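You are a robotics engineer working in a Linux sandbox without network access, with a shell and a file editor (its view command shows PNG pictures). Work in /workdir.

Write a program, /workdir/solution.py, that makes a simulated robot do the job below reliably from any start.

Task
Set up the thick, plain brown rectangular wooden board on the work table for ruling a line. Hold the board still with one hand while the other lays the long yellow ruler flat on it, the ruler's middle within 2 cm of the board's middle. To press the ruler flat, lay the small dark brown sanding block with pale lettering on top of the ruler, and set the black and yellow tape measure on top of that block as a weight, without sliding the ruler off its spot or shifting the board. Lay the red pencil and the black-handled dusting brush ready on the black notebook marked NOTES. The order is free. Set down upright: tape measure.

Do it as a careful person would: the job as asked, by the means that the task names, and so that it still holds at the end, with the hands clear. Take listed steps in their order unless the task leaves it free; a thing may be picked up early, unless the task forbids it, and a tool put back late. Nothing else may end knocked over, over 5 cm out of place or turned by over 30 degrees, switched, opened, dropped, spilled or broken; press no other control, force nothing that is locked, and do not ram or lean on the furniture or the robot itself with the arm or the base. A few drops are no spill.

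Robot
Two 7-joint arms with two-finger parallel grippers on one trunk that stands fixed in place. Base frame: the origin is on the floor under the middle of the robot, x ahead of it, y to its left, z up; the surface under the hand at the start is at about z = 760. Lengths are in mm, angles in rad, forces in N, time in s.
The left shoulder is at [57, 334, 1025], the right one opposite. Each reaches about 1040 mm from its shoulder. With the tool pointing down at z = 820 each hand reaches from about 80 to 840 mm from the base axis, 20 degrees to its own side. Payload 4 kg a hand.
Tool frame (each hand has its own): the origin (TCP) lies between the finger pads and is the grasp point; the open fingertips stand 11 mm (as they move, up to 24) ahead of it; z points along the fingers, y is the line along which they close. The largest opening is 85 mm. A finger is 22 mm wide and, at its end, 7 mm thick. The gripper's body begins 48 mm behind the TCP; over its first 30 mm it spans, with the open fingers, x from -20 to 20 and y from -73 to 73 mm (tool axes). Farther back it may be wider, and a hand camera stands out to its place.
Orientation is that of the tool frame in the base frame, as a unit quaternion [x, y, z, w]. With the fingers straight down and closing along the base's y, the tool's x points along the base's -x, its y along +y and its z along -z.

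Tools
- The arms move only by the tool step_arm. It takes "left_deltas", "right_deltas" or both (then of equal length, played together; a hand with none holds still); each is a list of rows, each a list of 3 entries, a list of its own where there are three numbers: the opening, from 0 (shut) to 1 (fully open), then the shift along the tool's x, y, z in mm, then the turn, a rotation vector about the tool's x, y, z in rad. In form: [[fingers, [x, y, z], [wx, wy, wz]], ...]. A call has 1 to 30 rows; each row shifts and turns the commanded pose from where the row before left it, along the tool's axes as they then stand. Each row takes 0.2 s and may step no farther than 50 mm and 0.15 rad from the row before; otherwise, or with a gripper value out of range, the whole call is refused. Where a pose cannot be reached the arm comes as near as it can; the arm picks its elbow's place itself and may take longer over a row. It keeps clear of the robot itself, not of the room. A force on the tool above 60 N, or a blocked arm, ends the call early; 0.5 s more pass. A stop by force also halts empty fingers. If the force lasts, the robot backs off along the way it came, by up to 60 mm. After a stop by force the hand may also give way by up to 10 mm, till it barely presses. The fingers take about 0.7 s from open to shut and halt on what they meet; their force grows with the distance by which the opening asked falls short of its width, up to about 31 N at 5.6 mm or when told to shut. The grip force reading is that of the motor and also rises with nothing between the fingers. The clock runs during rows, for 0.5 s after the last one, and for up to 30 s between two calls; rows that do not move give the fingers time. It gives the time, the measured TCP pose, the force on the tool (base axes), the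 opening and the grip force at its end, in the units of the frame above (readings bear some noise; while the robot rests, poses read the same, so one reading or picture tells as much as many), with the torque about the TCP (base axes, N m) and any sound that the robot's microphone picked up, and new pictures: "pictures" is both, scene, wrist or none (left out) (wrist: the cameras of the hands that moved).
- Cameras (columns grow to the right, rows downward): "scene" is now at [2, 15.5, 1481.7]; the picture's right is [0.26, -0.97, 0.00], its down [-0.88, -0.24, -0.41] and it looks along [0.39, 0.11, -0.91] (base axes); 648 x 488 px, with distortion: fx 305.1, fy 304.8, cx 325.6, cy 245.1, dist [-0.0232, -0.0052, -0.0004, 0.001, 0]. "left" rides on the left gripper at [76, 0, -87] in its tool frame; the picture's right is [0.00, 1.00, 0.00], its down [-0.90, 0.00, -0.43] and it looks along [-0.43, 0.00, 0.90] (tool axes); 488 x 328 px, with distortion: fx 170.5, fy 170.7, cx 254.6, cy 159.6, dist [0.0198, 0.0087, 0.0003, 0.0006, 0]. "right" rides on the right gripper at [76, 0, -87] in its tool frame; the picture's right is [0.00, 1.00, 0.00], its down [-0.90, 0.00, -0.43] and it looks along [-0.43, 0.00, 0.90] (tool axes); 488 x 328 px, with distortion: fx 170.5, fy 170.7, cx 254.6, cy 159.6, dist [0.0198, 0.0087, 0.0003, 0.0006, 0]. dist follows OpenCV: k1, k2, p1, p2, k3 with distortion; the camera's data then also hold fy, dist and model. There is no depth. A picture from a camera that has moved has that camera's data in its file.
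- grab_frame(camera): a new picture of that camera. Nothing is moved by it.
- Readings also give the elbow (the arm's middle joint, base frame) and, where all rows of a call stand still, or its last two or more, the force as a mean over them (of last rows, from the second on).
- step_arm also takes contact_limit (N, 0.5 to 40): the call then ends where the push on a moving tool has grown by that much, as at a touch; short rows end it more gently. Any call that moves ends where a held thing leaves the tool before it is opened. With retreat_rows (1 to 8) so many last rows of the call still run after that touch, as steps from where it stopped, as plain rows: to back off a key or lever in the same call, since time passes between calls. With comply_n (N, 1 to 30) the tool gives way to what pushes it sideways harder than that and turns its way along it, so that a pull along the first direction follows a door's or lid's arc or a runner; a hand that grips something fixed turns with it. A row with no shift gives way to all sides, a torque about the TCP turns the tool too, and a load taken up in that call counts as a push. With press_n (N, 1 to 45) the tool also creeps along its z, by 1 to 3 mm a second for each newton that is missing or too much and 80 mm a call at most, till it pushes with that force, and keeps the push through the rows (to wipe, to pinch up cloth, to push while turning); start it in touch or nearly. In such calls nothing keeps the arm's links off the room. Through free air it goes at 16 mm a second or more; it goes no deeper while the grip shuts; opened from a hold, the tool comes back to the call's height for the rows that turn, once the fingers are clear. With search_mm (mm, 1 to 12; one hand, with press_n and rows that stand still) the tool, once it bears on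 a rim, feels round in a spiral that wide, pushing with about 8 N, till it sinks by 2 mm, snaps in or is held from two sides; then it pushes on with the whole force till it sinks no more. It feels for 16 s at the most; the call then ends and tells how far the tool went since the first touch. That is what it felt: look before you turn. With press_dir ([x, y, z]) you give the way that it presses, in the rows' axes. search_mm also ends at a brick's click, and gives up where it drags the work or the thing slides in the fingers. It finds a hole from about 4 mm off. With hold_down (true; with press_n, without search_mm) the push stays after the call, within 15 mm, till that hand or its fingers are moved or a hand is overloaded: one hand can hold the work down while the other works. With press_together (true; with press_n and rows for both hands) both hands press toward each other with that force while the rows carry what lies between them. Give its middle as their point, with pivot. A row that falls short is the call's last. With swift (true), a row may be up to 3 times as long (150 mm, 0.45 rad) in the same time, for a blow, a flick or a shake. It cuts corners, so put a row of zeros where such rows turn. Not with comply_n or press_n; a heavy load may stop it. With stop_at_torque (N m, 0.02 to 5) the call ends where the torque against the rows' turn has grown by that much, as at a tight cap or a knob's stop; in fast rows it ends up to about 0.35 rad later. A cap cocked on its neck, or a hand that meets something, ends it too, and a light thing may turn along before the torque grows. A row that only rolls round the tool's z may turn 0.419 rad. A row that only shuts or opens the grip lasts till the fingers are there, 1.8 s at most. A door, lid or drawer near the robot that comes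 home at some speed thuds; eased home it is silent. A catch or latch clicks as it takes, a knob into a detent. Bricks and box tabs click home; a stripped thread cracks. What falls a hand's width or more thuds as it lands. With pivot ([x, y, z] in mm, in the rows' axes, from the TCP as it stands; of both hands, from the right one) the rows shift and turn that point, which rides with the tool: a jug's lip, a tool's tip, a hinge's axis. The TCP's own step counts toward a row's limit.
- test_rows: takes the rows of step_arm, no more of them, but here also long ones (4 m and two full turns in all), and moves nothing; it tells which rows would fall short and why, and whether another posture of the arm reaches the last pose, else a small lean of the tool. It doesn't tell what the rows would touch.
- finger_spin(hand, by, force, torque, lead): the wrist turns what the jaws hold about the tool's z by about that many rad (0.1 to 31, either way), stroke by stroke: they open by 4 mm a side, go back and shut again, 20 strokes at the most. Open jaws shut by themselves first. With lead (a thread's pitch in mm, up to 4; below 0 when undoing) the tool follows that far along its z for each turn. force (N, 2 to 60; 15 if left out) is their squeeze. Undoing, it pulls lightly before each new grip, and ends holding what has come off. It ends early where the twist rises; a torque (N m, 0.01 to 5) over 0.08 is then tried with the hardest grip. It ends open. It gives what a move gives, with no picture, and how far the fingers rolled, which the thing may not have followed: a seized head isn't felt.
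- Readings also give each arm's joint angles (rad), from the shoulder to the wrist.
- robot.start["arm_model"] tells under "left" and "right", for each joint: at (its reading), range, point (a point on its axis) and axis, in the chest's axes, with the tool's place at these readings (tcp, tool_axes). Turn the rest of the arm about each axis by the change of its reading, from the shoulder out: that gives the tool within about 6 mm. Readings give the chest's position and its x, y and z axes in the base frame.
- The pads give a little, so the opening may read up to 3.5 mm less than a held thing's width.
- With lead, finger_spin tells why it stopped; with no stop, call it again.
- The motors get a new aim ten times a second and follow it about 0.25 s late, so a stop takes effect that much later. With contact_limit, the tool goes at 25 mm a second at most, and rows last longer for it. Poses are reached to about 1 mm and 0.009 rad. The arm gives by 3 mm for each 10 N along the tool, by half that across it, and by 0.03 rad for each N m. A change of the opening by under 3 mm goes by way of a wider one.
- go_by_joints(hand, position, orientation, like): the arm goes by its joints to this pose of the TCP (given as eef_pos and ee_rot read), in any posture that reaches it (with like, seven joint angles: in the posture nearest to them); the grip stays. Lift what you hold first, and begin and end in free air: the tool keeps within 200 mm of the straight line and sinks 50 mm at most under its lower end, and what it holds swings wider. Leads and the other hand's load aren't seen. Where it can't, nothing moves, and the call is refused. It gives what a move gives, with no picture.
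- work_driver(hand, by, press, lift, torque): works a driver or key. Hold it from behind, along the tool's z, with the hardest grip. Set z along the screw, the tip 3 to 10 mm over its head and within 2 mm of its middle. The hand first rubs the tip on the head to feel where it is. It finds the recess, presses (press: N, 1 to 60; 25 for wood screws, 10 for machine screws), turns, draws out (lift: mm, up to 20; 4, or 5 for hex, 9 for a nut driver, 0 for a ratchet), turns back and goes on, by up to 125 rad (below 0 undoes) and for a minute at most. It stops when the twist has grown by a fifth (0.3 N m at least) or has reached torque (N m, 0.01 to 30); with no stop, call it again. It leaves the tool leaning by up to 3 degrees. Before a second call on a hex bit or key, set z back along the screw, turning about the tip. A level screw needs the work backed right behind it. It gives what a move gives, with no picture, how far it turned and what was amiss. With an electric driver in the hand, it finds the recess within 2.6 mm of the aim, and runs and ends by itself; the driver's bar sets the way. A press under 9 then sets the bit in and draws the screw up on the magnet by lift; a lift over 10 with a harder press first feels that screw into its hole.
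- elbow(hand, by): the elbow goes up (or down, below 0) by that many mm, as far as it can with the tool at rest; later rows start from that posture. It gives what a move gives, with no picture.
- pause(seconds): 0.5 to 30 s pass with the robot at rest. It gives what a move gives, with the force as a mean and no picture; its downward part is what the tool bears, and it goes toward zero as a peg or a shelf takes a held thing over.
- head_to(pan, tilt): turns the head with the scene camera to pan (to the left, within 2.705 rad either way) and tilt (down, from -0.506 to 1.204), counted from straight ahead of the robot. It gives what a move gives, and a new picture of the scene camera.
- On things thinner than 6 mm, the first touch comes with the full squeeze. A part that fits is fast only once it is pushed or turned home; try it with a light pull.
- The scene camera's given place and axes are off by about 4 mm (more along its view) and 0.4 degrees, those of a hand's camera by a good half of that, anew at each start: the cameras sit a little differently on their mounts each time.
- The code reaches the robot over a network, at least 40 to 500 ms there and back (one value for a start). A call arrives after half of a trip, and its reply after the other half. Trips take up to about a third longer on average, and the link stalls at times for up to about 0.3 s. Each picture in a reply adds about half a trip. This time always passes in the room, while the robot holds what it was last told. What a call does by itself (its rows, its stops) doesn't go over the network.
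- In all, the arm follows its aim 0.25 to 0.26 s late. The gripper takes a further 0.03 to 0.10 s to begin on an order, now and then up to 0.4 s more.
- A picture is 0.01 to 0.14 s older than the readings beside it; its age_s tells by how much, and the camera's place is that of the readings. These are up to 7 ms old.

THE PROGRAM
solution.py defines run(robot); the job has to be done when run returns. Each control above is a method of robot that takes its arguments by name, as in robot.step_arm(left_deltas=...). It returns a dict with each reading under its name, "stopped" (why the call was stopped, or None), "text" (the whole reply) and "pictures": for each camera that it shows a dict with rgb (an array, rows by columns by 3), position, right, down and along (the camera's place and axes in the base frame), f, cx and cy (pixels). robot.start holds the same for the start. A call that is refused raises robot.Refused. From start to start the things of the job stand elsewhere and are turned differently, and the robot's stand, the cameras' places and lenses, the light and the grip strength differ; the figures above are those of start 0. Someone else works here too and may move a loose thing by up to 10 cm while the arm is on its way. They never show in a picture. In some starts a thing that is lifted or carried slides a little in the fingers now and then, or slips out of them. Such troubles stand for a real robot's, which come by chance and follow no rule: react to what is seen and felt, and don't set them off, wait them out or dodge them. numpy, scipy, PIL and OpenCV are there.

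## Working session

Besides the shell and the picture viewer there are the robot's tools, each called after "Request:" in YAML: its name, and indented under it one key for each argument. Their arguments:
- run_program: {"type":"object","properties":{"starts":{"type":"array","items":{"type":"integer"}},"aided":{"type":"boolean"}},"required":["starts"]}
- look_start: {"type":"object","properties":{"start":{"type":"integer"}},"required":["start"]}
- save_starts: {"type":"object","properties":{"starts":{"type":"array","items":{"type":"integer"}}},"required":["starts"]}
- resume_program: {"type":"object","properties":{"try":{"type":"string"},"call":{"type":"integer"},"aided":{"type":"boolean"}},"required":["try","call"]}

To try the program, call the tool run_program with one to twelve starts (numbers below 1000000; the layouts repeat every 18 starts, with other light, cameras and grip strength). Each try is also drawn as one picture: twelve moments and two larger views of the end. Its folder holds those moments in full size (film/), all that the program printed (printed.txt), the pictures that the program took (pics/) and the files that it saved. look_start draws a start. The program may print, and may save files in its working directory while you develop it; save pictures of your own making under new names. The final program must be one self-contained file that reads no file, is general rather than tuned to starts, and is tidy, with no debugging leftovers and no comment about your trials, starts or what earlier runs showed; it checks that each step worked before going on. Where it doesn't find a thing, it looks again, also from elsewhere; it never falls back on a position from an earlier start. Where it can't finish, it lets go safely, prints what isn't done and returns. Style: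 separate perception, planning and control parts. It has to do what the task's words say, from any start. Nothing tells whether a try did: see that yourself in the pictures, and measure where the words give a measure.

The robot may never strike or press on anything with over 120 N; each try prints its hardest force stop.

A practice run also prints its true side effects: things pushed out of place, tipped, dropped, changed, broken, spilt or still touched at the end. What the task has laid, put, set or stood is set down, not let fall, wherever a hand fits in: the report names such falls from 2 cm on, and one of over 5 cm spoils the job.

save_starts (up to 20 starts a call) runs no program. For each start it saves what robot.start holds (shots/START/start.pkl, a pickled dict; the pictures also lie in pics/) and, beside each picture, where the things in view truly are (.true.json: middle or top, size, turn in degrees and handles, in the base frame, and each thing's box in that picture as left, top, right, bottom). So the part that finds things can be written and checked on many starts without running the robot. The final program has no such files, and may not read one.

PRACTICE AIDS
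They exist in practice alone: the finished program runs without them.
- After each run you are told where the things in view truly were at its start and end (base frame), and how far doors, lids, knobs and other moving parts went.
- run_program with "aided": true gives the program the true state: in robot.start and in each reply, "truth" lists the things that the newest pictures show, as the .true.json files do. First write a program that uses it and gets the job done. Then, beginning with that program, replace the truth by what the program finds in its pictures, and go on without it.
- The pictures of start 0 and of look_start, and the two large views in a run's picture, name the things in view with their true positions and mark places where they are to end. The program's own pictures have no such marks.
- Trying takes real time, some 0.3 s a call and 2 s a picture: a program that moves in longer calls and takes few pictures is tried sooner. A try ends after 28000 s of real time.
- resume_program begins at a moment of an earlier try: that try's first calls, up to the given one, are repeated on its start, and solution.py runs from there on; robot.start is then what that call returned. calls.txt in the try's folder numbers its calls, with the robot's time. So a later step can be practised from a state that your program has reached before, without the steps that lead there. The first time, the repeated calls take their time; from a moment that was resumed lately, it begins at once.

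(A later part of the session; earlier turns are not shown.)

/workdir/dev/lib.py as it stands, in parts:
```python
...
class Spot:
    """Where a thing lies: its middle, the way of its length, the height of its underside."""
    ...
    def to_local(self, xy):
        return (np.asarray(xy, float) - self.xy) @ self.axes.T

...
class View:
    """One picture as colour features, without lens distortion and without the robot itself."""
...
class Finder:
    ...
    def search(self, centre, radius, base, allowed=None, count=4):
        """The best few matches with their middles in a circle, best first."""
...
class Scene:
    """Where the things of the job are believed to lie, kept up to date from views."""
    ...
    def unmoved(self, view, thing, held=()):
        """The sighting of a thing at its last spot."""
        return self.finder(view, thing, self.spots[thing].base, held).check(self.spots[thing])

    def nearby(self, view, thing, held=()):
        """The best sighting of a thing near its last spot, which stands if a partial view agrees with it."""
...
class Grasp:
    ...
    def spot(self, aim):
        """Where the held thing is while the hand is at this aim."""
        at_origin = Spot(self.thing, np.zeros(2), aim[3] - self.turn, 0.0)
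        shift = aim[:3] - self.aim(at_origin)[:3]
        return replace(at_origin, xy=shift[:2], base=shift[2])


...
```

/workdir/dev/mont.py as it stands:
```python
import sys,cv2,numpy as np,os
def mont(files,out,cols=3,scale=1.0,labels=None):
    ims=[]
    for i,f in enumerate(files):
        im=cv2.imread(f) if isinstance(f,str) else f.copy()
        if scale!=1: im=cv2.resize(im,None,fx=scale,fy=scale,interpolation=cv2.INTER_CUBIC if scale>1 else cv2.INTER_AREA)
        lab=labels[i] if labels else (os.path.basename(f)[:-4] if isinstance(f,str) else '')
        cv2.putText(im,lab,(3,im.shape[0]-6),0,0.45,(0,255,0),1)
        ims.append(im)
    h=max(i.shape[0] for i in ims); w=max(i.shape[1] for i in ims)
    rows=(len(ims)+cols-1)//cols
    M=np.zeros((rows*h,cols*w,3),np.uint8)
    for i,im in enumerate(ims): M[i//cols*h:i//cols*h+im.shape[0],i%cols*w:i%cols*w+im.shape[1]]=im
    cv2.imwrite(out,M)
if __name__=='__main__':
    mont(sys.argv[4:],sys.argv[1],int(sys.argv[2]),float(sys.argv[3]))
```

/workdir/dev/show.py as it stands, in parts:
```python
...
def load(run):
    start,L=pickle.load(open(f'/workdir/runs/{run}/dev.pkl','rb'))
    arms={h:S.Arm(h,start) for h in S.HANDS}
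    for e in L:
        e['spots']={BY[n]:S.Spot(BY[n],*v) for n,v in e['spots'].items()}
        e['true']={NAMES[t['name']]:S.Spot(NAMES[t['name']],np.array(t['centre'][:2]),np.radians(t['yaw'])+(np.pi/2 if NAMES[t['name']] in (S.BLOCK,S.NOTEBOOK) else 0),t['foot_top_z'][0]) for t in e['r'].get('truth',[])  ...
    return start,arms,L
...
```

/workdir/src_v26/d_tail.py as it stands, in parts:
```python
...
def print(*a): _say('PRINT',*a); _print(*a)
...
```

View /workdir/view/a.png

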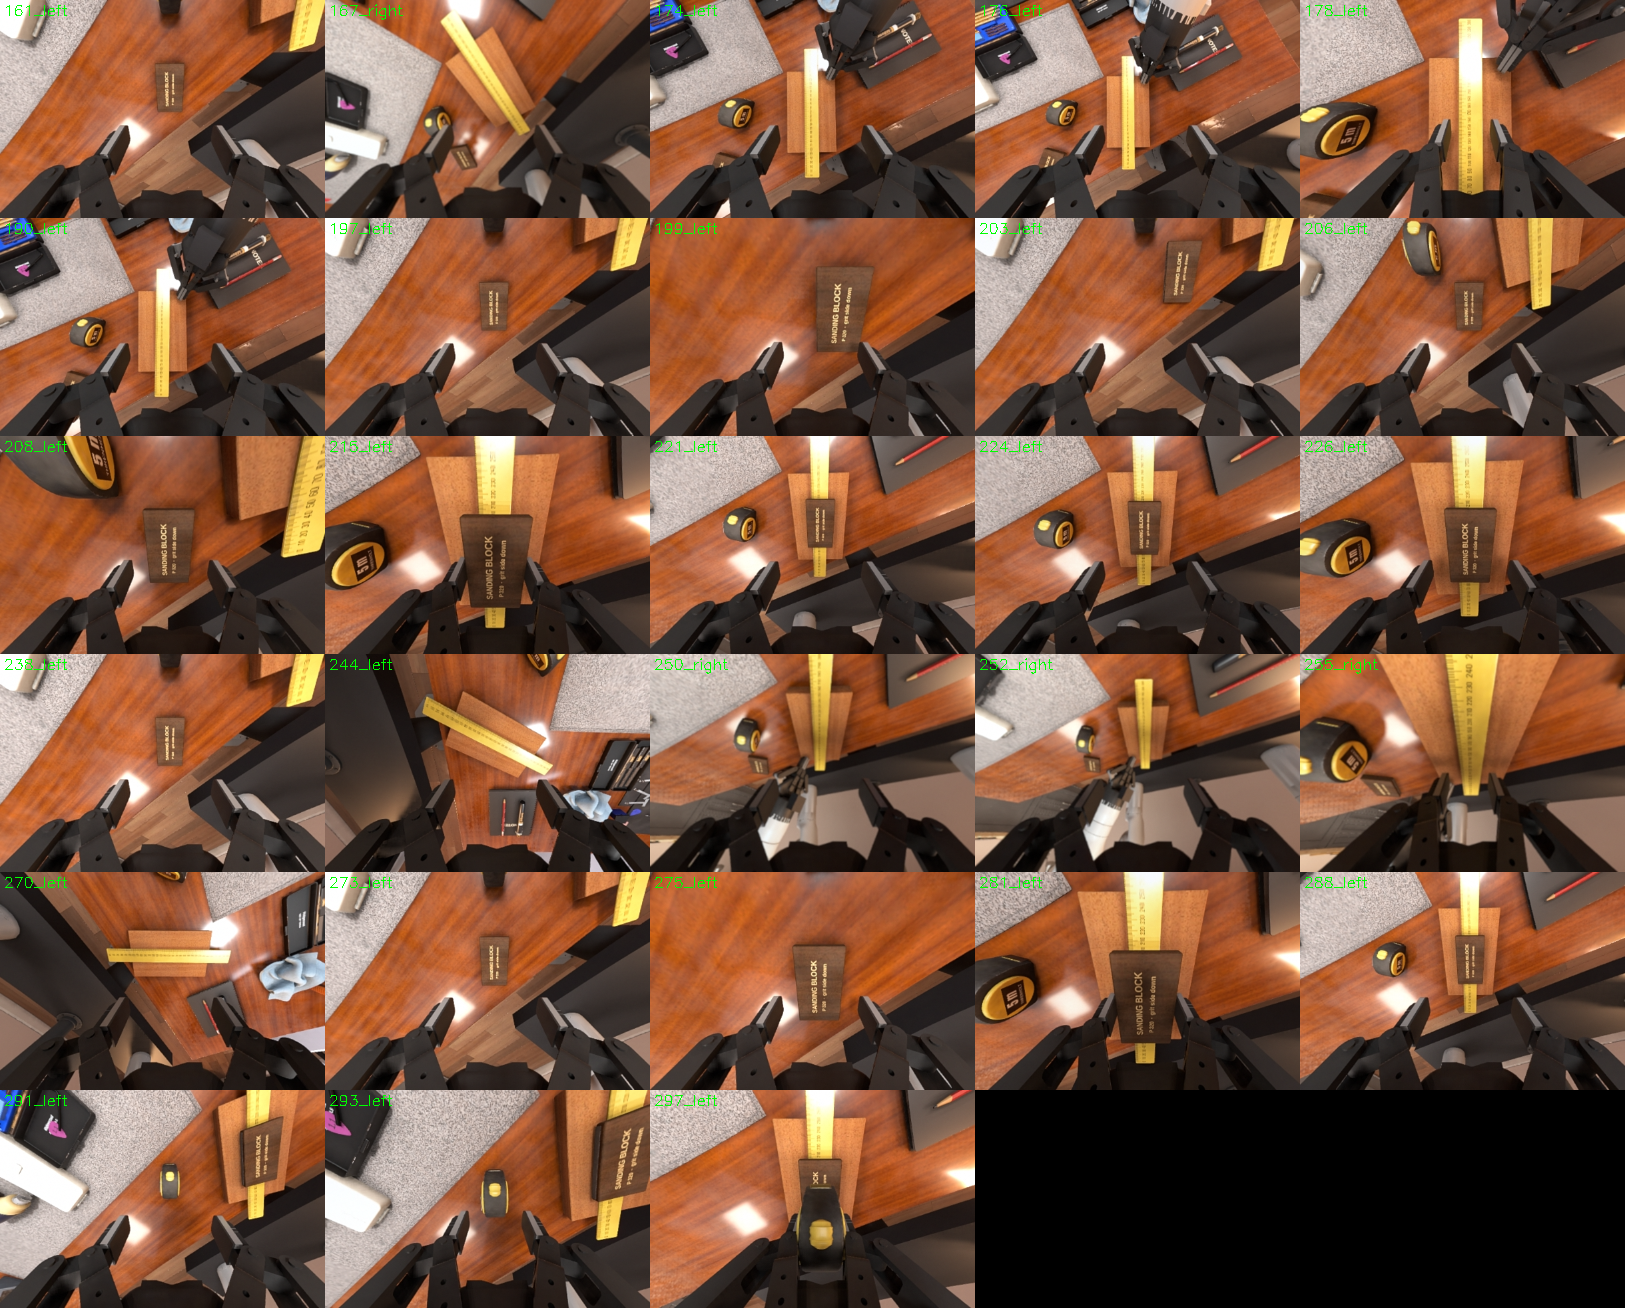

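```bash
cd /workdir && sed -n 1,80p dev/mock.py; cat src/d_tail.py; cat runs/043_start1021/pics/221_left.json; python3 - <<'E'
import cv2,numpy as np,sys
sys.path[:0]=['dev']
from mont import mont
mont([f'runs/043_start1021/pics/{n}_left.png' for n in ('149','221','288','403')],'view/a.png',2,1.6)
E
```

```text
"""mock.py trouble starts...: the job's logic on a crude kinematic stand-in with perfect sight."""
import sys,types,time; sys.path[:0]=['/workdir/dev']
import numpy as np
from dataclasses import replace
from scipy.spatial.transform import Rotation as R
from data import starts
S=types.ModuleType('S'); sys.modules['S']=S; exec(compile(open('/workdir/solution.py').read(),'solution.py','exec'),S.__dict__)
trouble=float(sys.argv[1])
class Mock:
    class Refused(Exception): pass
    def __init__(m,r,sp,seed):
        m.start=r; m.r=dict(r); m.sp=dict(sp); m.held=None; m.rng=np.random.default_rng(seed); m.arms={h:S.Arm(h,r) for h in S.HANDS}; m.mingap=1e9
        m.p={h:np.array(r[h+'_eef_pos'],float) for h in S.HANDS}; m.R={h:R.from_quat(r[h+'_ee_rot']).as_matrix() for h in S.HANDS}; m.w={h:85. for h in S.HANDS}; m.f={h:0 for h in S.HANDS}
    def aim(m,h):
        a,b,c=R.from_matrix(m.R[h]*[-1,1,-1]).as_euler('ZXY'); return np.array([*m.p[h],a,-c,b])
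    def reply(m,stopped=None,dt=0.5):
        m.r['clock']+=dt
        for h in S.HANDS:
            j=np.zeros(7); j[6]=m.arms[h].twist(m.aim(h))
            m.r.update({h+'_eef_pos':m.p[h].copy(),h+'_ee_rot':R.from_matrix(m.R[h]).as_quat(),h+'_width':m.w[h],h+'_joint angles':j,h+'_contact_force':[0,0,m.f[h]],h+'_mean force':[0,0,m.f[h]]})
        return {**m.r,'stopped':stopped,'text':''}
    def level(m,xy,but=()): return max([760]+[s.top for t,s in m.sp.items() if t not in but and s.level_distance(xy)<0])
    def drop(m):
        t=m.held[1]; s=m.sp[t]; m.sp[t]=replace(s,base=m.level(s.xy,[t])); m.held=None
        if s.base-m.sp[t].base>10: print('   [fell',t.name,round(s.base-m.sp[t].base),']')
    def step_arm(m,contact_limit=None,press_n=None,**k):
        h='left' if 'left_deltas' in k else 'right'; rows=k[h+'_deltas']; assert 1<=len(rows)<=30; m.f[h]=press_n or 0
        if press_n and len(rows)>8:
            tip=m.p[h]+S.tip_length(0)*m.R[h][:,2]; d=m.R[h]@np.sum([r[1] for r in rows],0)
            for t,s in list(m.sp.items()):
                if t in S.STYLES and s.level_distance(tip[:2])<0: m.sp[t]=replace(s,xy=s.xy+d[:2]); print('   [dragged',t.name,']')
        for g,d,w in rows:
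            assert np.linalg.norm(d)<=50 and np.linalg.norm(w)<=0.15,(d,w)
            m.p[h]+=m.R[h]@d; m.R[h]=m.R[h]@R.from_rotvec(w).as_matrix(); o=S.OTHER[h]
            gap=S.sphere_gaps(m.arms[h].spheres(m.aim(h),S.hand_spheres(m.w[h])),m.arms[o].spheres(m.aim(o),S.hand_spheres(m.w[o])))
            if gap<0<m.mingap: import traceback; print('GAP',h,m.aim(h).round(1),m.aim(o).round(1),[f.name for f in traceback.extract_stack() if f.name!='new'])
            m.mingap=min(m.mingap,gap)
            tip=m.p[h]+S.tip_length(m.w[h])*m.R[h][:,2]; low=tip[2]-11*abs(m.R[h][2,0])-(m.w[h]/2+7)*abs(m.R[h][2,1])
            if m.held and m.held[0]==h:
                _,t,off,turn=m.held; c=m.p[h]+m.R[h]@off; m.sp[t]=S.Spot(t,c[:2],m.aim(h)[3]+turn,c[2])
                if g>0: m.drop(); m.w[h]=85*g
                elif m.rng.random()<trouble*0.02 and c[2]>765: m.drop(); m.w[h]=0; return m.reply('left the tool')
                elif contact_limit and d[2]>0 and c[2]<m.level(c[:2],[t]): m.p[h][2]+=m.level(c[:2],[t])-c[2]; return m.reply('touch')
                continue
            near=[t for t,s in m.sp.items() if t in S.STYLES and s.level_distance(tip[:2])<3 and s.base-6<low<s.top-1]
            if g==0 and m.w[h]>0 and near:
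                t=near[-1]; s=m.sp[t]; m.held=(h,t,m.R[h].T@([*s.xy,s.base]-m.p[h]),s.yaw-m.aim(h)[3]); m.w[h]=S.STYLES[t].width; continue
            m.w[h]=85*g; ground=max(m.level(tip[:2]+e*(m.w[h]/2+3)*m.R[h][:2,1]) for e in (-1,1))
            if contact_limit and low<ground: m.p[h][2]+=ground-low; return m.reply('touch')
        if not m.held and m.rng.random()<trouble*0.03:
            t=S.THINGS[m.rng.integers(7)]; s=m.sp[t]; n=replace(s,xy=s.xy+S.direction(m.rng.uniform(0,7))*m.rng.uniform(45,100))
            if s.base==760 and m.job.scene.terrain and m.job.scene.terrain.depth(n.outline()).min()>10 and t is not S.BLOCK and t is not S.BRUSH and all(o.level_distance(np.vstack([q.outline(step=8) for q in (s,n)])).min()>8 and s.level_distance(o.xy)>0 for u,o in m.sp.items() if u is not t): m.sp[t]=n; print('   [moved',t.name,']')
        return m.reply(dt=0.2*len(rows)+0.7)
    def test_rows(m,**k): return {}
    def pause(m,seconds): return m.reply()
    def head_to(m,**k): return m.reply()
    def go_by_joints(m,**k): return m.reply()
    def grab_frame(m,camera): return {**m.reply(),'pictures':{camera:m.start['pictures'][camera]}}
for n,r,sp in starts(S):
    if str(n) not in sys.argv[2:]: continue
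    m=Mock(r,sp,n); v=S.View(r['pictures']['scene'],S.body_spheres(r,m.arms))
    if not hasattr(S,'T0'): S.T0=S.Terrain
    T=S.T0(v,sp.values()); T.doubtful&=(T.cells-sp[S.BOARD].xy)@-T.normals[T.offsets.argmin()]>200; T.solid[~T.doubtful&(T.depth(T.cells)>0)]=0; T.clear_up=lambda *a:None
    S.Terrain=lambda *a:T; S.Rig.view=lambda s,c:v
    S.Scene.nearby=lambda s,v,t,held=():S.Sighting(m.sp[t],0.9,1) if np.linalg.norm(m.sp[t].xy-s.spots[t].xy)<150 else S.Sighting(s.spots[t],0.3,1)
    S.Scene.in_any_form=S.Scene.unmoved=S.Scene.nearby
    S.Scene.anywhere=lambda s,v,t:S.Sighting(m.sp[t],0.9,1)
    t0=time.process_time(); m.job=job=S.Job(m)
    if hasattr(S,'_ST'): S._ST['job']=job; S._TXT.clear()
    job.run(); sc=S.Scene(); sc.spots=m.sp
    print(n,'OK' if all(sc.in_place(t) for t in S.GOES_ON) else 'FAILED',f"clock {m.r['clock']:.0f} cpu {time.process_time()-t0:.0f} least gap {m.mingap:.0f}",flush=True)
    if not all(sc.in_place(t) for t in S.GOES_ON): print({t.name:(s.xy.round().tolist(),round(np.degrees(s.yaw)),s.base,t in S.GOES_ON and bool(sc.in_place(t))) for t,s in m.sp.items()}); print('\n'.join(l for l in S._TXT if 'PLAN' in l or 'PRINT' in l or 'touch' in l)[-1800:])


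# ---- development logging (not part of the final program) ----
import pickle, time, traceback
np.set_printoptions(suppress=True, linewidth=200, precision=2)
_NAMES={'mahogany blank':BOARD,'notebook':NOTEBOOK,'ruler':RULER,'sanding block':BLOCK,'tape measure':TAPE,'pencil':PENCIL,'dusting brush':BRUSH}
_LOG=[]; _TXT=[]; _ST={'truth':{},'job':None}
def _say(*a):
    _TXT.append(f"[{_ST['job'].rig.reading['clock']:6.1f} #{_ST.get('n',0)}] "+' '.join(str(x) for x in a))
def _wrapm(cls,name,after=None,before=None):
    old=getattr(cls,name)
    def new(self,*a,**k):
        if before: before(self,*a,**k)
        r=old(self,*a,**k)
        if after: after(self,r,*a,**k)
        return r
    setattr(cls,name,new)
def _truth(thing):
    for t in _ST['job'].rig.reading.get('truth',[]):
        if _NAMES.get(t['name']) in (thing,OTHER_FORM.get(thing,0)):
            return Spot(thing,np.array(t['centre'][:2]),np.radians(t['yaw'])+(np.pi/2 if thing in (BLOCK,NOTEBOOK) else 0),t['foot_top_z'][0]),t['tilt']
def _desc(s):
    t=_truth(s.spot.thing); d=f"{s.spot.thing.name[:6]} {s.spot.xy.round()} {np.degrees(s.spot.yaw):.0f} z{s.spot.base:.0f} sc {s.score:.2f} seen {s.seen:.2f} fit {s.fit:.2f}"
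    if t: d+=f" ERR {t[0].to_local(s.spot.xy).round(1)} {np.degrees(wrap(s.spot.yaw-t[0].yaw,np.pi)):.0f} dz {s.spot.base-t[0].base:.0f} tilt {t[1]}"
    return d
def _after_call(self,r,control,**k):
    _ST['n']=_ST.get('n',0)+1
    if r.get('sound'): _say('SOUND',r['sound'])
    if r.get('stopped') and 'contact_limit' not in k: _say('STOP',control,str(r['stopped'])[:150])
    if control=='step_arm' and 'short' in r['text']: _say('SHORT',r['text'][max(0,r['text'].index('short')-80):][:220].replace('\n',' '))
    if control=='grab_frame':
        j=_ST['job']; _say('pic',len(_LOG),k['camera'])
        _LOG.append(dict(r={**self.reading},camera=k['camera'],spots={t.name:(s.xy,s.yaw,s.base) for t,s in j.scene.spots.items()},held=j.grasp and {**j.grasp.__dict__,'thing':j.grasp.thing.name}))
        for t in self.reading.get('truth',[]):
            if j.grasp and _NAMES.get(t['name']) is j.grasp.thing:
                e=j.grasp.spot(self.measured(j.grasp.hand)); _say('  inhand',e.to_local(t['centre'][:2]).round(1),round(t['centre'][2]-e.base-e.thing.height/2,1),'tilt',t['tilt'])
_wrapm(Rig,'call',_after_call)
_wrapm(Scene,'nearby',lambda s,r,*a:_say('  near',_desc(r)))
_wrapm(Scene,'in_any_form',lambda s,r,v,t:r.spot.thing is t or _say('  FORM',_desc(r)))
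_wrapm(Scene,'anywhere',lambda s,r,*a:_say('  any ',_desc(r)))
_wrapm(Rig,'feel_down',lambda s,r,h,aim,*a:_say('touch',h,r if r is None else round(r,1),(s.measured(h)-aim).round(3)[[0,1,3,4,5]]))
_wrapm(Rig,'set_fingers',lambda s,r,h,o:_say('fingers',h,o,'->',r,s.reading[h+'_grasp_force']))
_wrapm(Rig,'bearing',lambda s,r,h:_say('bearing',r))
_wrapm(Rig,'can_follow',lambda s,r,h,w:r or _say('CANNOT',h,np.round(w[-1],2)))
_wrapm(Rig,'change_posture',before=lambda s,h,a,j:_say('POSTURE',h,s.joints(h)))
def _dev(s,r,h,a,**k):
    if r and not s.is_at(h,a[-1],8): _say('DEV',h,(s.measured(h)-a[-1]).round(3),s.joints(h))
    if abs(s.joints(h)[2])>2.2: _say('ODD',h,s.joints(h))
_wrapm(Rig,'step',_dev)
_wrapm(Rig,'play',lambda s,r,h,a,**k:r or 'contact_limit' in k or _say('MISSED',h,(s.measured(h)-a[-1]).round(2),s.joints(h)))
_wrapm(Job,'choose',lambda s,r,t:_say('PLAN',r.grasp.thing.name,f"{r.cost:.1f}",r.grasp.hand,np.round([r.grasp.turn,r.grasp.tilt,r.grasp.roll,r.grasp.along],2),'to',r.target.xy.round(),round(np.degrees(r.target.yaw)),r.target.base,'hold',None if r.hold is None else r.hold.round(2)))
_wrapm(LowPath,'waypoints',lambda s,r:_ST['job'].grasp and _say('path',len(r)*5,'top',round(max(w[2] for w in r)-s.lowest+s.style.clearance)))
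for _n in ('find','review','put_aside'): _wrapm(Job,_n,before=lambda s,*a,_n=_n:_say(_n.upper(),*[t.name for t in a]))
_print=print
def print(*a): _say('PRINT',*a); _print(*a)
def run(robot):
    job=Job(robot); _ST['job']=job; _ST['n']=0
    try: job.run()
    except Exception: _TXT.append(traceback.format_exc()); raise
    finally:
        open('log.txt','w').write('\n'.join(_TXT)+'\n'); pickle.dump((robot.start,_LOG),open('dev.pkl','wb'))
{"position": [479.8, 28.5, 1049.6], "right": [-0.4764, -0.8792, -0.0017], "down": [-0.7932, 0.429, 0.4323], "along": [-0.3793, 0.2072, -0.9017], "f": 170.5, "cx": 254.6, "cy": 159.6, "fy": 170.7, "dist": [0.0198, 0.0087, 0.0003, 0.0006, 0], "model": "radial", "age_s": 0.031}
```

View /workdir/view/a.png

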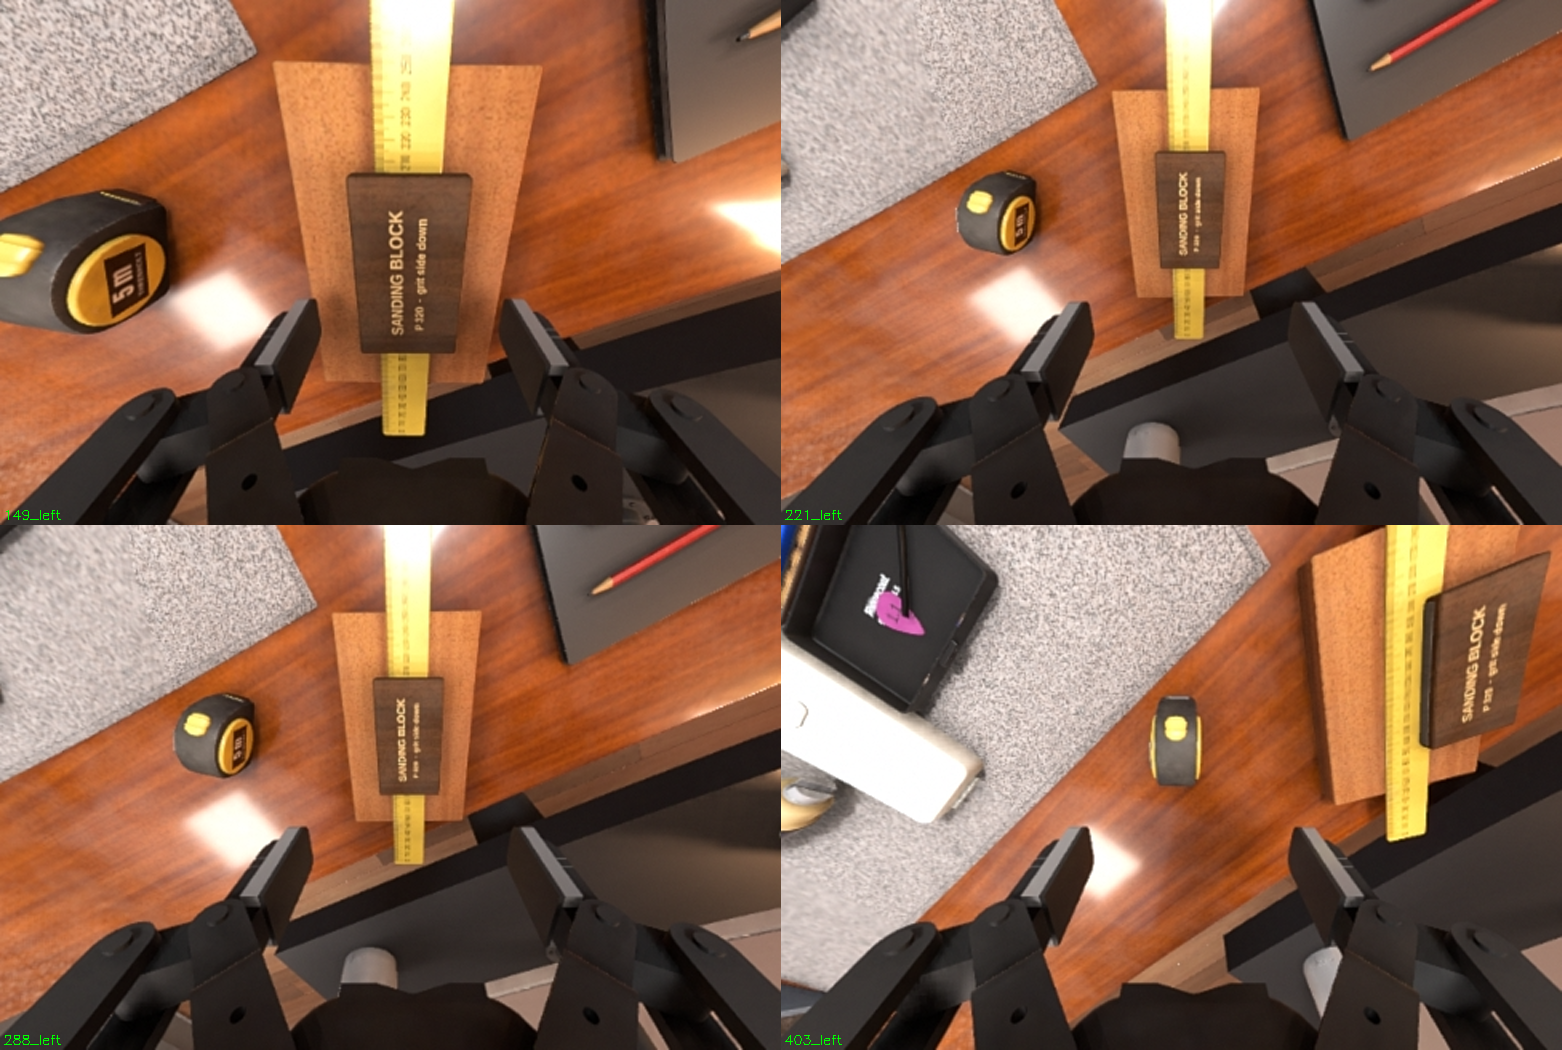

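```bash
cd /workdir && python3 - <<'E'
import cv2,numpy as np,sys,json,glob,os
sys.path[:0]=['dev']
import lib as S
from mont import mont
def V(n,run='043_start1021'):
    f=glob.glob(f'runs/{run}/pics/{n}_*.png')[0]
    p=json.load(open(f[:-4]+'.json')); p['rgb']=cv2.imread(f)[...,::-1].copy()
    return S.View(p,np.array([[0,0,5000.,1]]))
yaw=np.arctan2(-0.4764,0.8792)
for n in ('143','146','221','224','288','363','394'):
    sc=S.Scene()
    sc.spots={S.BOARD:S.Spot(S.BOARD,np.array([414.,67]),yaw),S.RULER:S.Spot(S.RULER,np.array([414.,66]),yaw,790.),S.BLOCK:S.Spot(S.BLOCK,np.array([414.,66]),yaw,793.)}
    v=V(n)
    for t in (S.BOARD,S.RULER,S.BLOCK):
        old=sc.spots[t]; same=sc.unmoved(v,t); s=sc.nearby(v,t)
        print(n,t.name,'moved',old.to_local(s.spot.xy).round(1),f'score {s.score:.2f} seen {s.seen:.2f} fit {s.fit:.2f} | same score {same.score:.2f} seen {same.seen:.2f} fit {same.fit:.2f}')
fs=[f for f in sorted(glob.glob('runs/043_start1021/pics/*.png')) if 297<=int(os.path.basename(f)[:3])<=442]
mont(fs,'view/a.png',5,0.66)
E
```

```text
143 board moved [0. 0.] score 0.69 seen 0.46 fit 1.14 | same score 0.69 seen 0.46 fit 1.14
143 ruler moved [0. 0.] score 0.53 seen 0.34 fit 0.75 | same score 0.53 seen 0.34 fit 0.75
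143 sanding block moved [ 0.5 -3.9] score 1.00 seen 1.00 fit 1.00 | same score 0.92 seen 1.00 fit 0.92
146 board moved [0. 0.] score 0.82 seen 0.76 fit 0.99 | same score 0.82 seen 0.76 fit 0.99
146 ruler moved [27.6  0.1] score 0.62 seen 0.52 fit 0.83 | same score 0.58 seen 0.49 fit 0.77
146 sanding block moved [ 0.8 -1.9] score 1.00 seen 1.00 fit 1.00 | same score 1.00 seen 1.00 fit 1.00
221 board moved [0. 0.] score 0.83 seen 0.75 fit 1.01 | same score 0.83 seen 0.75 fit 1.01
221 ruler moved [29.  -0.4] score 0.62 seen 0.52 fit 0.84 | same score 0.59 seen 0.49 fit 0.77
221 sanding block moved [ 0.5 -1.9] score 0.99 seen 1.00 fit 0.99 | same score 1.00 seen 1.00 fit 1.00
224 board moved [0. 0.] score 0.81 seen 0.75 fit 0.99 | same score 0.81 seen 0.75 fit 0.99
224 ruler moved [0. 0.] score 0.59 seen 0.49 fit 0.78 | same score 0.59 seen 0.49 fit 0.78
224 sanding block moved [ 0.3 -1.6] score 1.00 seen 1.00 fit 1.00 | same score 1.00 seen 1.00 fit 1.00
288 board moved [0. 0.] score 0.83 seen 0.76 fit 1.01 | same score 0.83 seen 0.76 fit 1.01
288 ruler moved [0. 0.] score 0.59 seen 0.50 fit 0.77 | same score 0.59 seen 0.50 fit 0.77
288 sanding block moved [-2.1 -1. ] score 0.99 seen 1.00 fit 0.99 | same score 1.00 seen 1.00 fit 1.00
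363 board moved [0. 0.] score 0.77 seen 0.75 fit 0.93 | same score 0.77 seen 0.75 fit 0.93
363 ruler moved [-0.3 -0.9] score 0.63 seen 0.68 fit 0.74 | same score 0.58 seen 0.68 fit 0.66
363 sanding block moved [-91.4  91.5] score 0.60 seen 0.73 fit 0.66 | same score 0.29 seen 1.00 fit 0.29
394 board moved [0. 0.] score 0.59 seen 0.75 fit 0.64 | same score 0.59 seen 0.75 fit 0.64
394 ruler moved [ 1.8 -2. ] score 0.60 seen 0.45 fit 0.85 | same score 0.57 seen 0.46 fit 0.76
394 sanding block moved [ -0.5 -39.2] score 0.69 seen 1.00 fit 0.69 | same score 0.45 seen 1.00 fit 0.45
```

View /workdir/view/a.png

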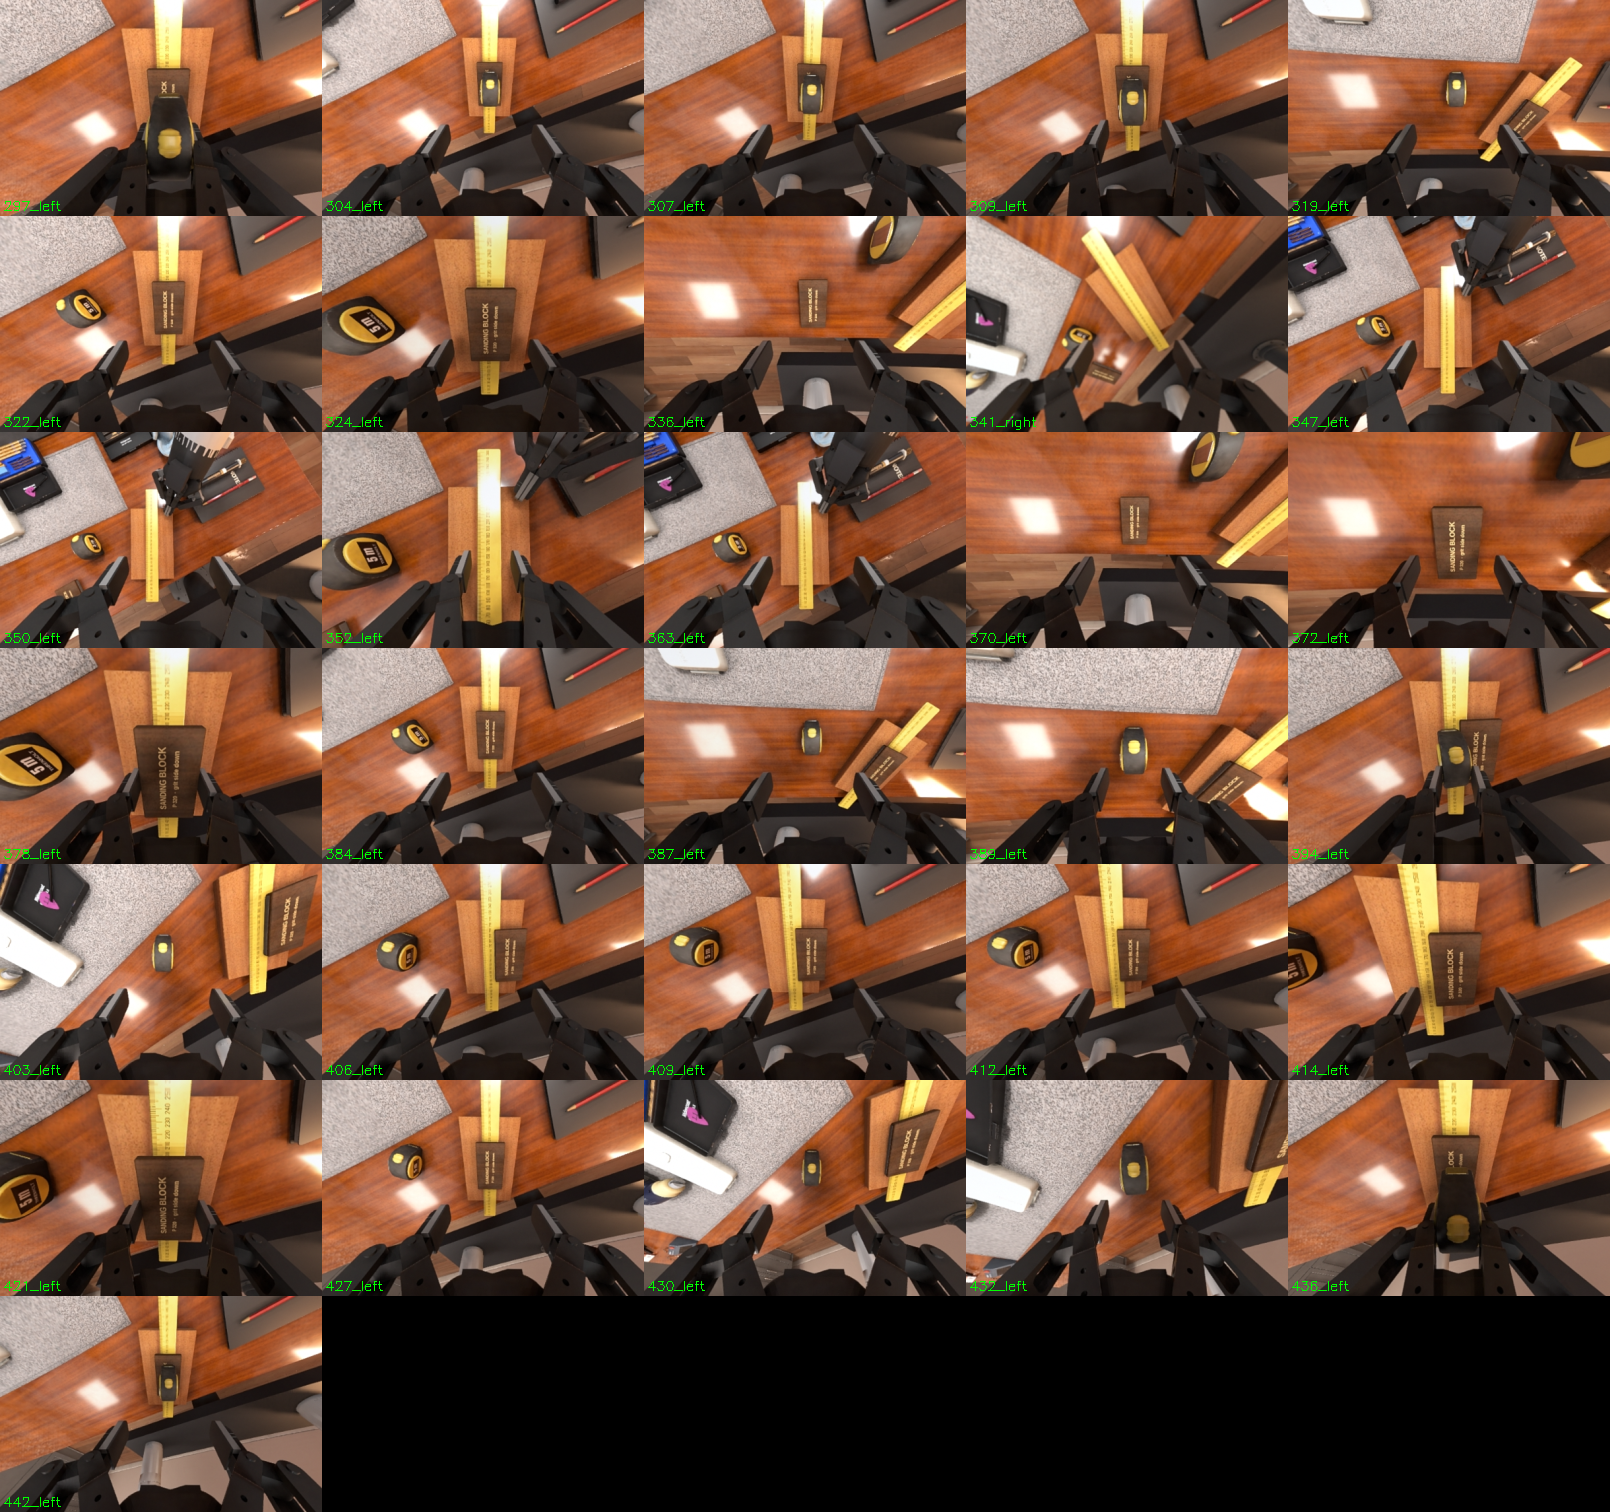

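```bash
cd /workdir && for d in runs/043_*; do echo $d $(stat -c %y $d/printed.txt | cut -c12-19) $(tail -1 $d/calls.txt | cut -c1-30) pics $(ls $d/pics/*.png | wc -l); done; stat -c '%y %n' runs/042_start311/printed.txt; ls runs | wc -l; ls runs/*/dev.pkl | wc -l; nproc; ls dev src
```

```text
runs/043_start1020 00:29:48 119 284.0 s grab_frame pics 31
runs/043_start1021 00:40:32 399 729.9 s grab_frame pics 91
runs/043_start1022 00:34:58 226 468.6 s grab_frame pics 51
runs/043_start1023 00:27:54 110 242.2 s grab_frame pics 29
runs/043_start1024 00:29:30 120 265.6 s grab_frame pics 31
runs/043_start1025 00:34:52 239 567.4 s grab_frame pics 53
runs/043_start1026 00:29:41 140 308.2 s grab_frame pics 36
runs/043_start1027 00:28:34 105 229.6 s grab_frame pics 28
runs/043_start1028 00:29:37 122 289.8 s grab_frame pics 31
runs/043_start1029 00:28:03 106 243.8 s grab_frame pics 28
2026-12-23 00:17:02.091277602 +0000 runs/042_start311/printed.txt
137
81
2
dev:
base.py
brief.py
build.sh
cam.py
crops.py
data.py
ed.py
ev_block.py
ev_board.py
ev_held.py
ev_hold.py
ev_mask.py
ev_near.py
ev_path.py
ev_phantom.py
ev_reach.py
ev_scene.py
ev_tape.py
ev_terrain.py
ev_topple.py
ev_wrist.py
ev_yaw.py
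held.py
lib.py
mock.py
mont.py
odd.py
paths.py
plantest.py
show.py
sum.sh
summ.py
track.py

src:
d_tail.py
p1_model.py
p2_perception.py
p3_planning.py
p4_control.py
p5_job.py
t5_job.py
x_collect.py
x_drop.py
x_edge.py
x_reach.py
x_ruler.py
x_slip.py
```

```bash
cd /workdir && python3 - <<'E'
import glob,re
for f in sorted(glob.glob('runs/*/log.txt')):
    L=open(f).read().split('\n'); cur=None; out=[]
    for l in L:
        m=re.search(r'PLAN (\w+)',l)
        if m: cur=m.group(1)
        if cur=='tape' and ('inhand' in l or 'slipped' in l):
            out.append(re.sub(r'\s+',' ',l.split(']',1)[1].replace('inhand','').replace('PRINT Setback: the tape measure',''))[:40])
    if out: print(f[5:-8],'|'.join(out))
E
```

```text
016_start0  [-2. -0.1] -0.9 tilt 0
016_start2  [-4.6 -0.5] 1.0 tilt 0
016_start8  [-1.2 -0.6] -1.3 tilt 0
017_start1  [-3.7 0.1] -0.7 tilt 0
017_start3  [-3.2 0.1] -0.5 tilt 1
017_start4  [ 0.1 -0.5] 0.3 tilt 1
017_start5  [-1.3 0.1] 1.4 tilt 1
017_start6  [-3. -0.6] -0.5 tilt 0
017_start9  [-9.8 0.1] -0.1 tilt 0
019_start10  [-3.4 -0.1] -3.8 tilt 1
019_start11  [-3. -0.] -0.8 tilt 1
019_start3  [-4.3 0.2] 0.0 tilt 1
019_start4  [-0.1 -0.4] 1.4 tilt 1
020_start15  [-2.8 -0.2] -15.7 tilt 1
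020_start17  [-9.6 -0. ] 0.6 tilt 0
021_start106  [-10.8 0.6] -20.0 tilt 1
021_start108  [-3.8 0.2] -0.3 tilt 0
021_start110  [-2.1 -0.4] 1.1 tilt 0
021_start113  [-6.6 0.2] -0.4 tilt 0
021_start114  [-2. -0.5] 2.9 tilt 1
021_start116  [-5.2 -0.2] 3.7 tilt 0
021_start121  [-7.4 -0.3] -0.9 tilt 0
021_start122  [-2.8 -0.8] 1.1 tilt 1
022_start15  [-3. 0.2] -0.2 tilt 0
024_start12  [-6.7 -0. ] 1.0 tilt 0
025_start12  [-6.4 0. ] 1.0 tilt 0
026_start200  [-5.3 -0.4] 2.6 tilt 1
026_start201  [-4. -0.6] 0.6 tilt 1
026_start202  slipped out of the fingers.
026_start203  [-7.9 -0.5] 2.2 tilt 0
026_start204  [-4.4 -0.1] 1.0 tilt 0
026_start205  [-20. 0.3] -27.5 tilt 0| [-0.8 0. ] -0.5 tilt 0
026_start206  [-2.7 0.1] -0.7 tilt 0
026_start207  [-6.2 -0.3] -0.7 tilt 0
026_start208  [-19.4 0.3] -28.4 tilt 0
028_start202  [-8.3 -0.2] 0.1 tilt 0
030_start208  [-6.9 0.9] -0.1 tilt 0
031_start202  [-2.5 -0.2] 1.4 tilt 0
032_start202  [ 0.4 -0.6] 0.0 tilt 0
032_start205  [-2.2 0. ] 1.1 tilt 0
032_start208  [ 2.5 -0.5] -3.9 tilt 1
032_start209  [-1.8 -0.6] -0.7 tilt 0
032_start210  [-1.7 -0.3] -1.8 tilt 1
032_start211  [-5.8 0.5] -0.3 tilt 0
032_start212  [ 1. -0.2] -1.3 tilt 0
032_start213  [-1.5 0.4] -0.7 tilt 0
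032_start214  [-2.9 -0. ] 1.6 tilt 0
032_start215  [ 0.5 -0.3] 3.3 tilt 0| [1. 0.1] -26.8 tilt 1
034_start1001  [-3.3 -0.5] -12.2 tilt 0
034_start1002  [-2.8 0.2] -1.2 tilt 1
034_start1003  [-2.3 -0.3] 1.9 tilt 0
034_start1006  [-4.9 -0. ] 1.9 tilt 0
035_start1006  [ 2.5 -0.5] -12.7 tilt 1
038_start300  slipped out of the fingers.| [ 2.9 -0.4] -0.7 tilt 0
038_start301  [-3.6 0.2] -39.1 tilt 0
038_start302  slipped out of the fingers.| [0.4 0.2] 2.5 tilt 0
038_start303  slipped out of the fingers.| [ 1.6 -0.1] 0.0 tilt 1
038_start304  slipped out of the fingers.| [13.6 1.3] -1.3 tilt 106
038_start305  slipped out of the fingers.| [-2.9 -0.1] 0.2 tilt 0
038_start306  [-4. 0.3] -38.4 tilt 1
038_start307  [0.4 8. ] -41.7 tilt 19
039_start312  slipped out of the fingers.
```

```bash
cd /workdir && cat runs/043_start1025/printed.txt; echo; cat runs/043_start1022/printed.txt; python3 - <<'E'
import sys,glob,os
sys.path[:0]=['dev']
from mont import mont
import cv2
for run,out in (('043_start1025','a'),('043_start1022','b')):
    fs=[f for f in sorted(glob.glob(f'runs/{run}/pics/*.png')) if 'scene' not in f and int(os.path.basename(f)[:3])>55]
    mont(fs,f'view/{out}.png',6,0.52)
E
```

```text
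Setback: the ruler slipped out of the fingers.
Setback: the ruler slipped out of the fingers.
Done.

Setback: the ruler has moved.
Setback: the ruler slipped out of the fingers.
Setback: the fingers did not close on the ruler.
Setback: the ruler slipped out of the fingers.
Done.
```

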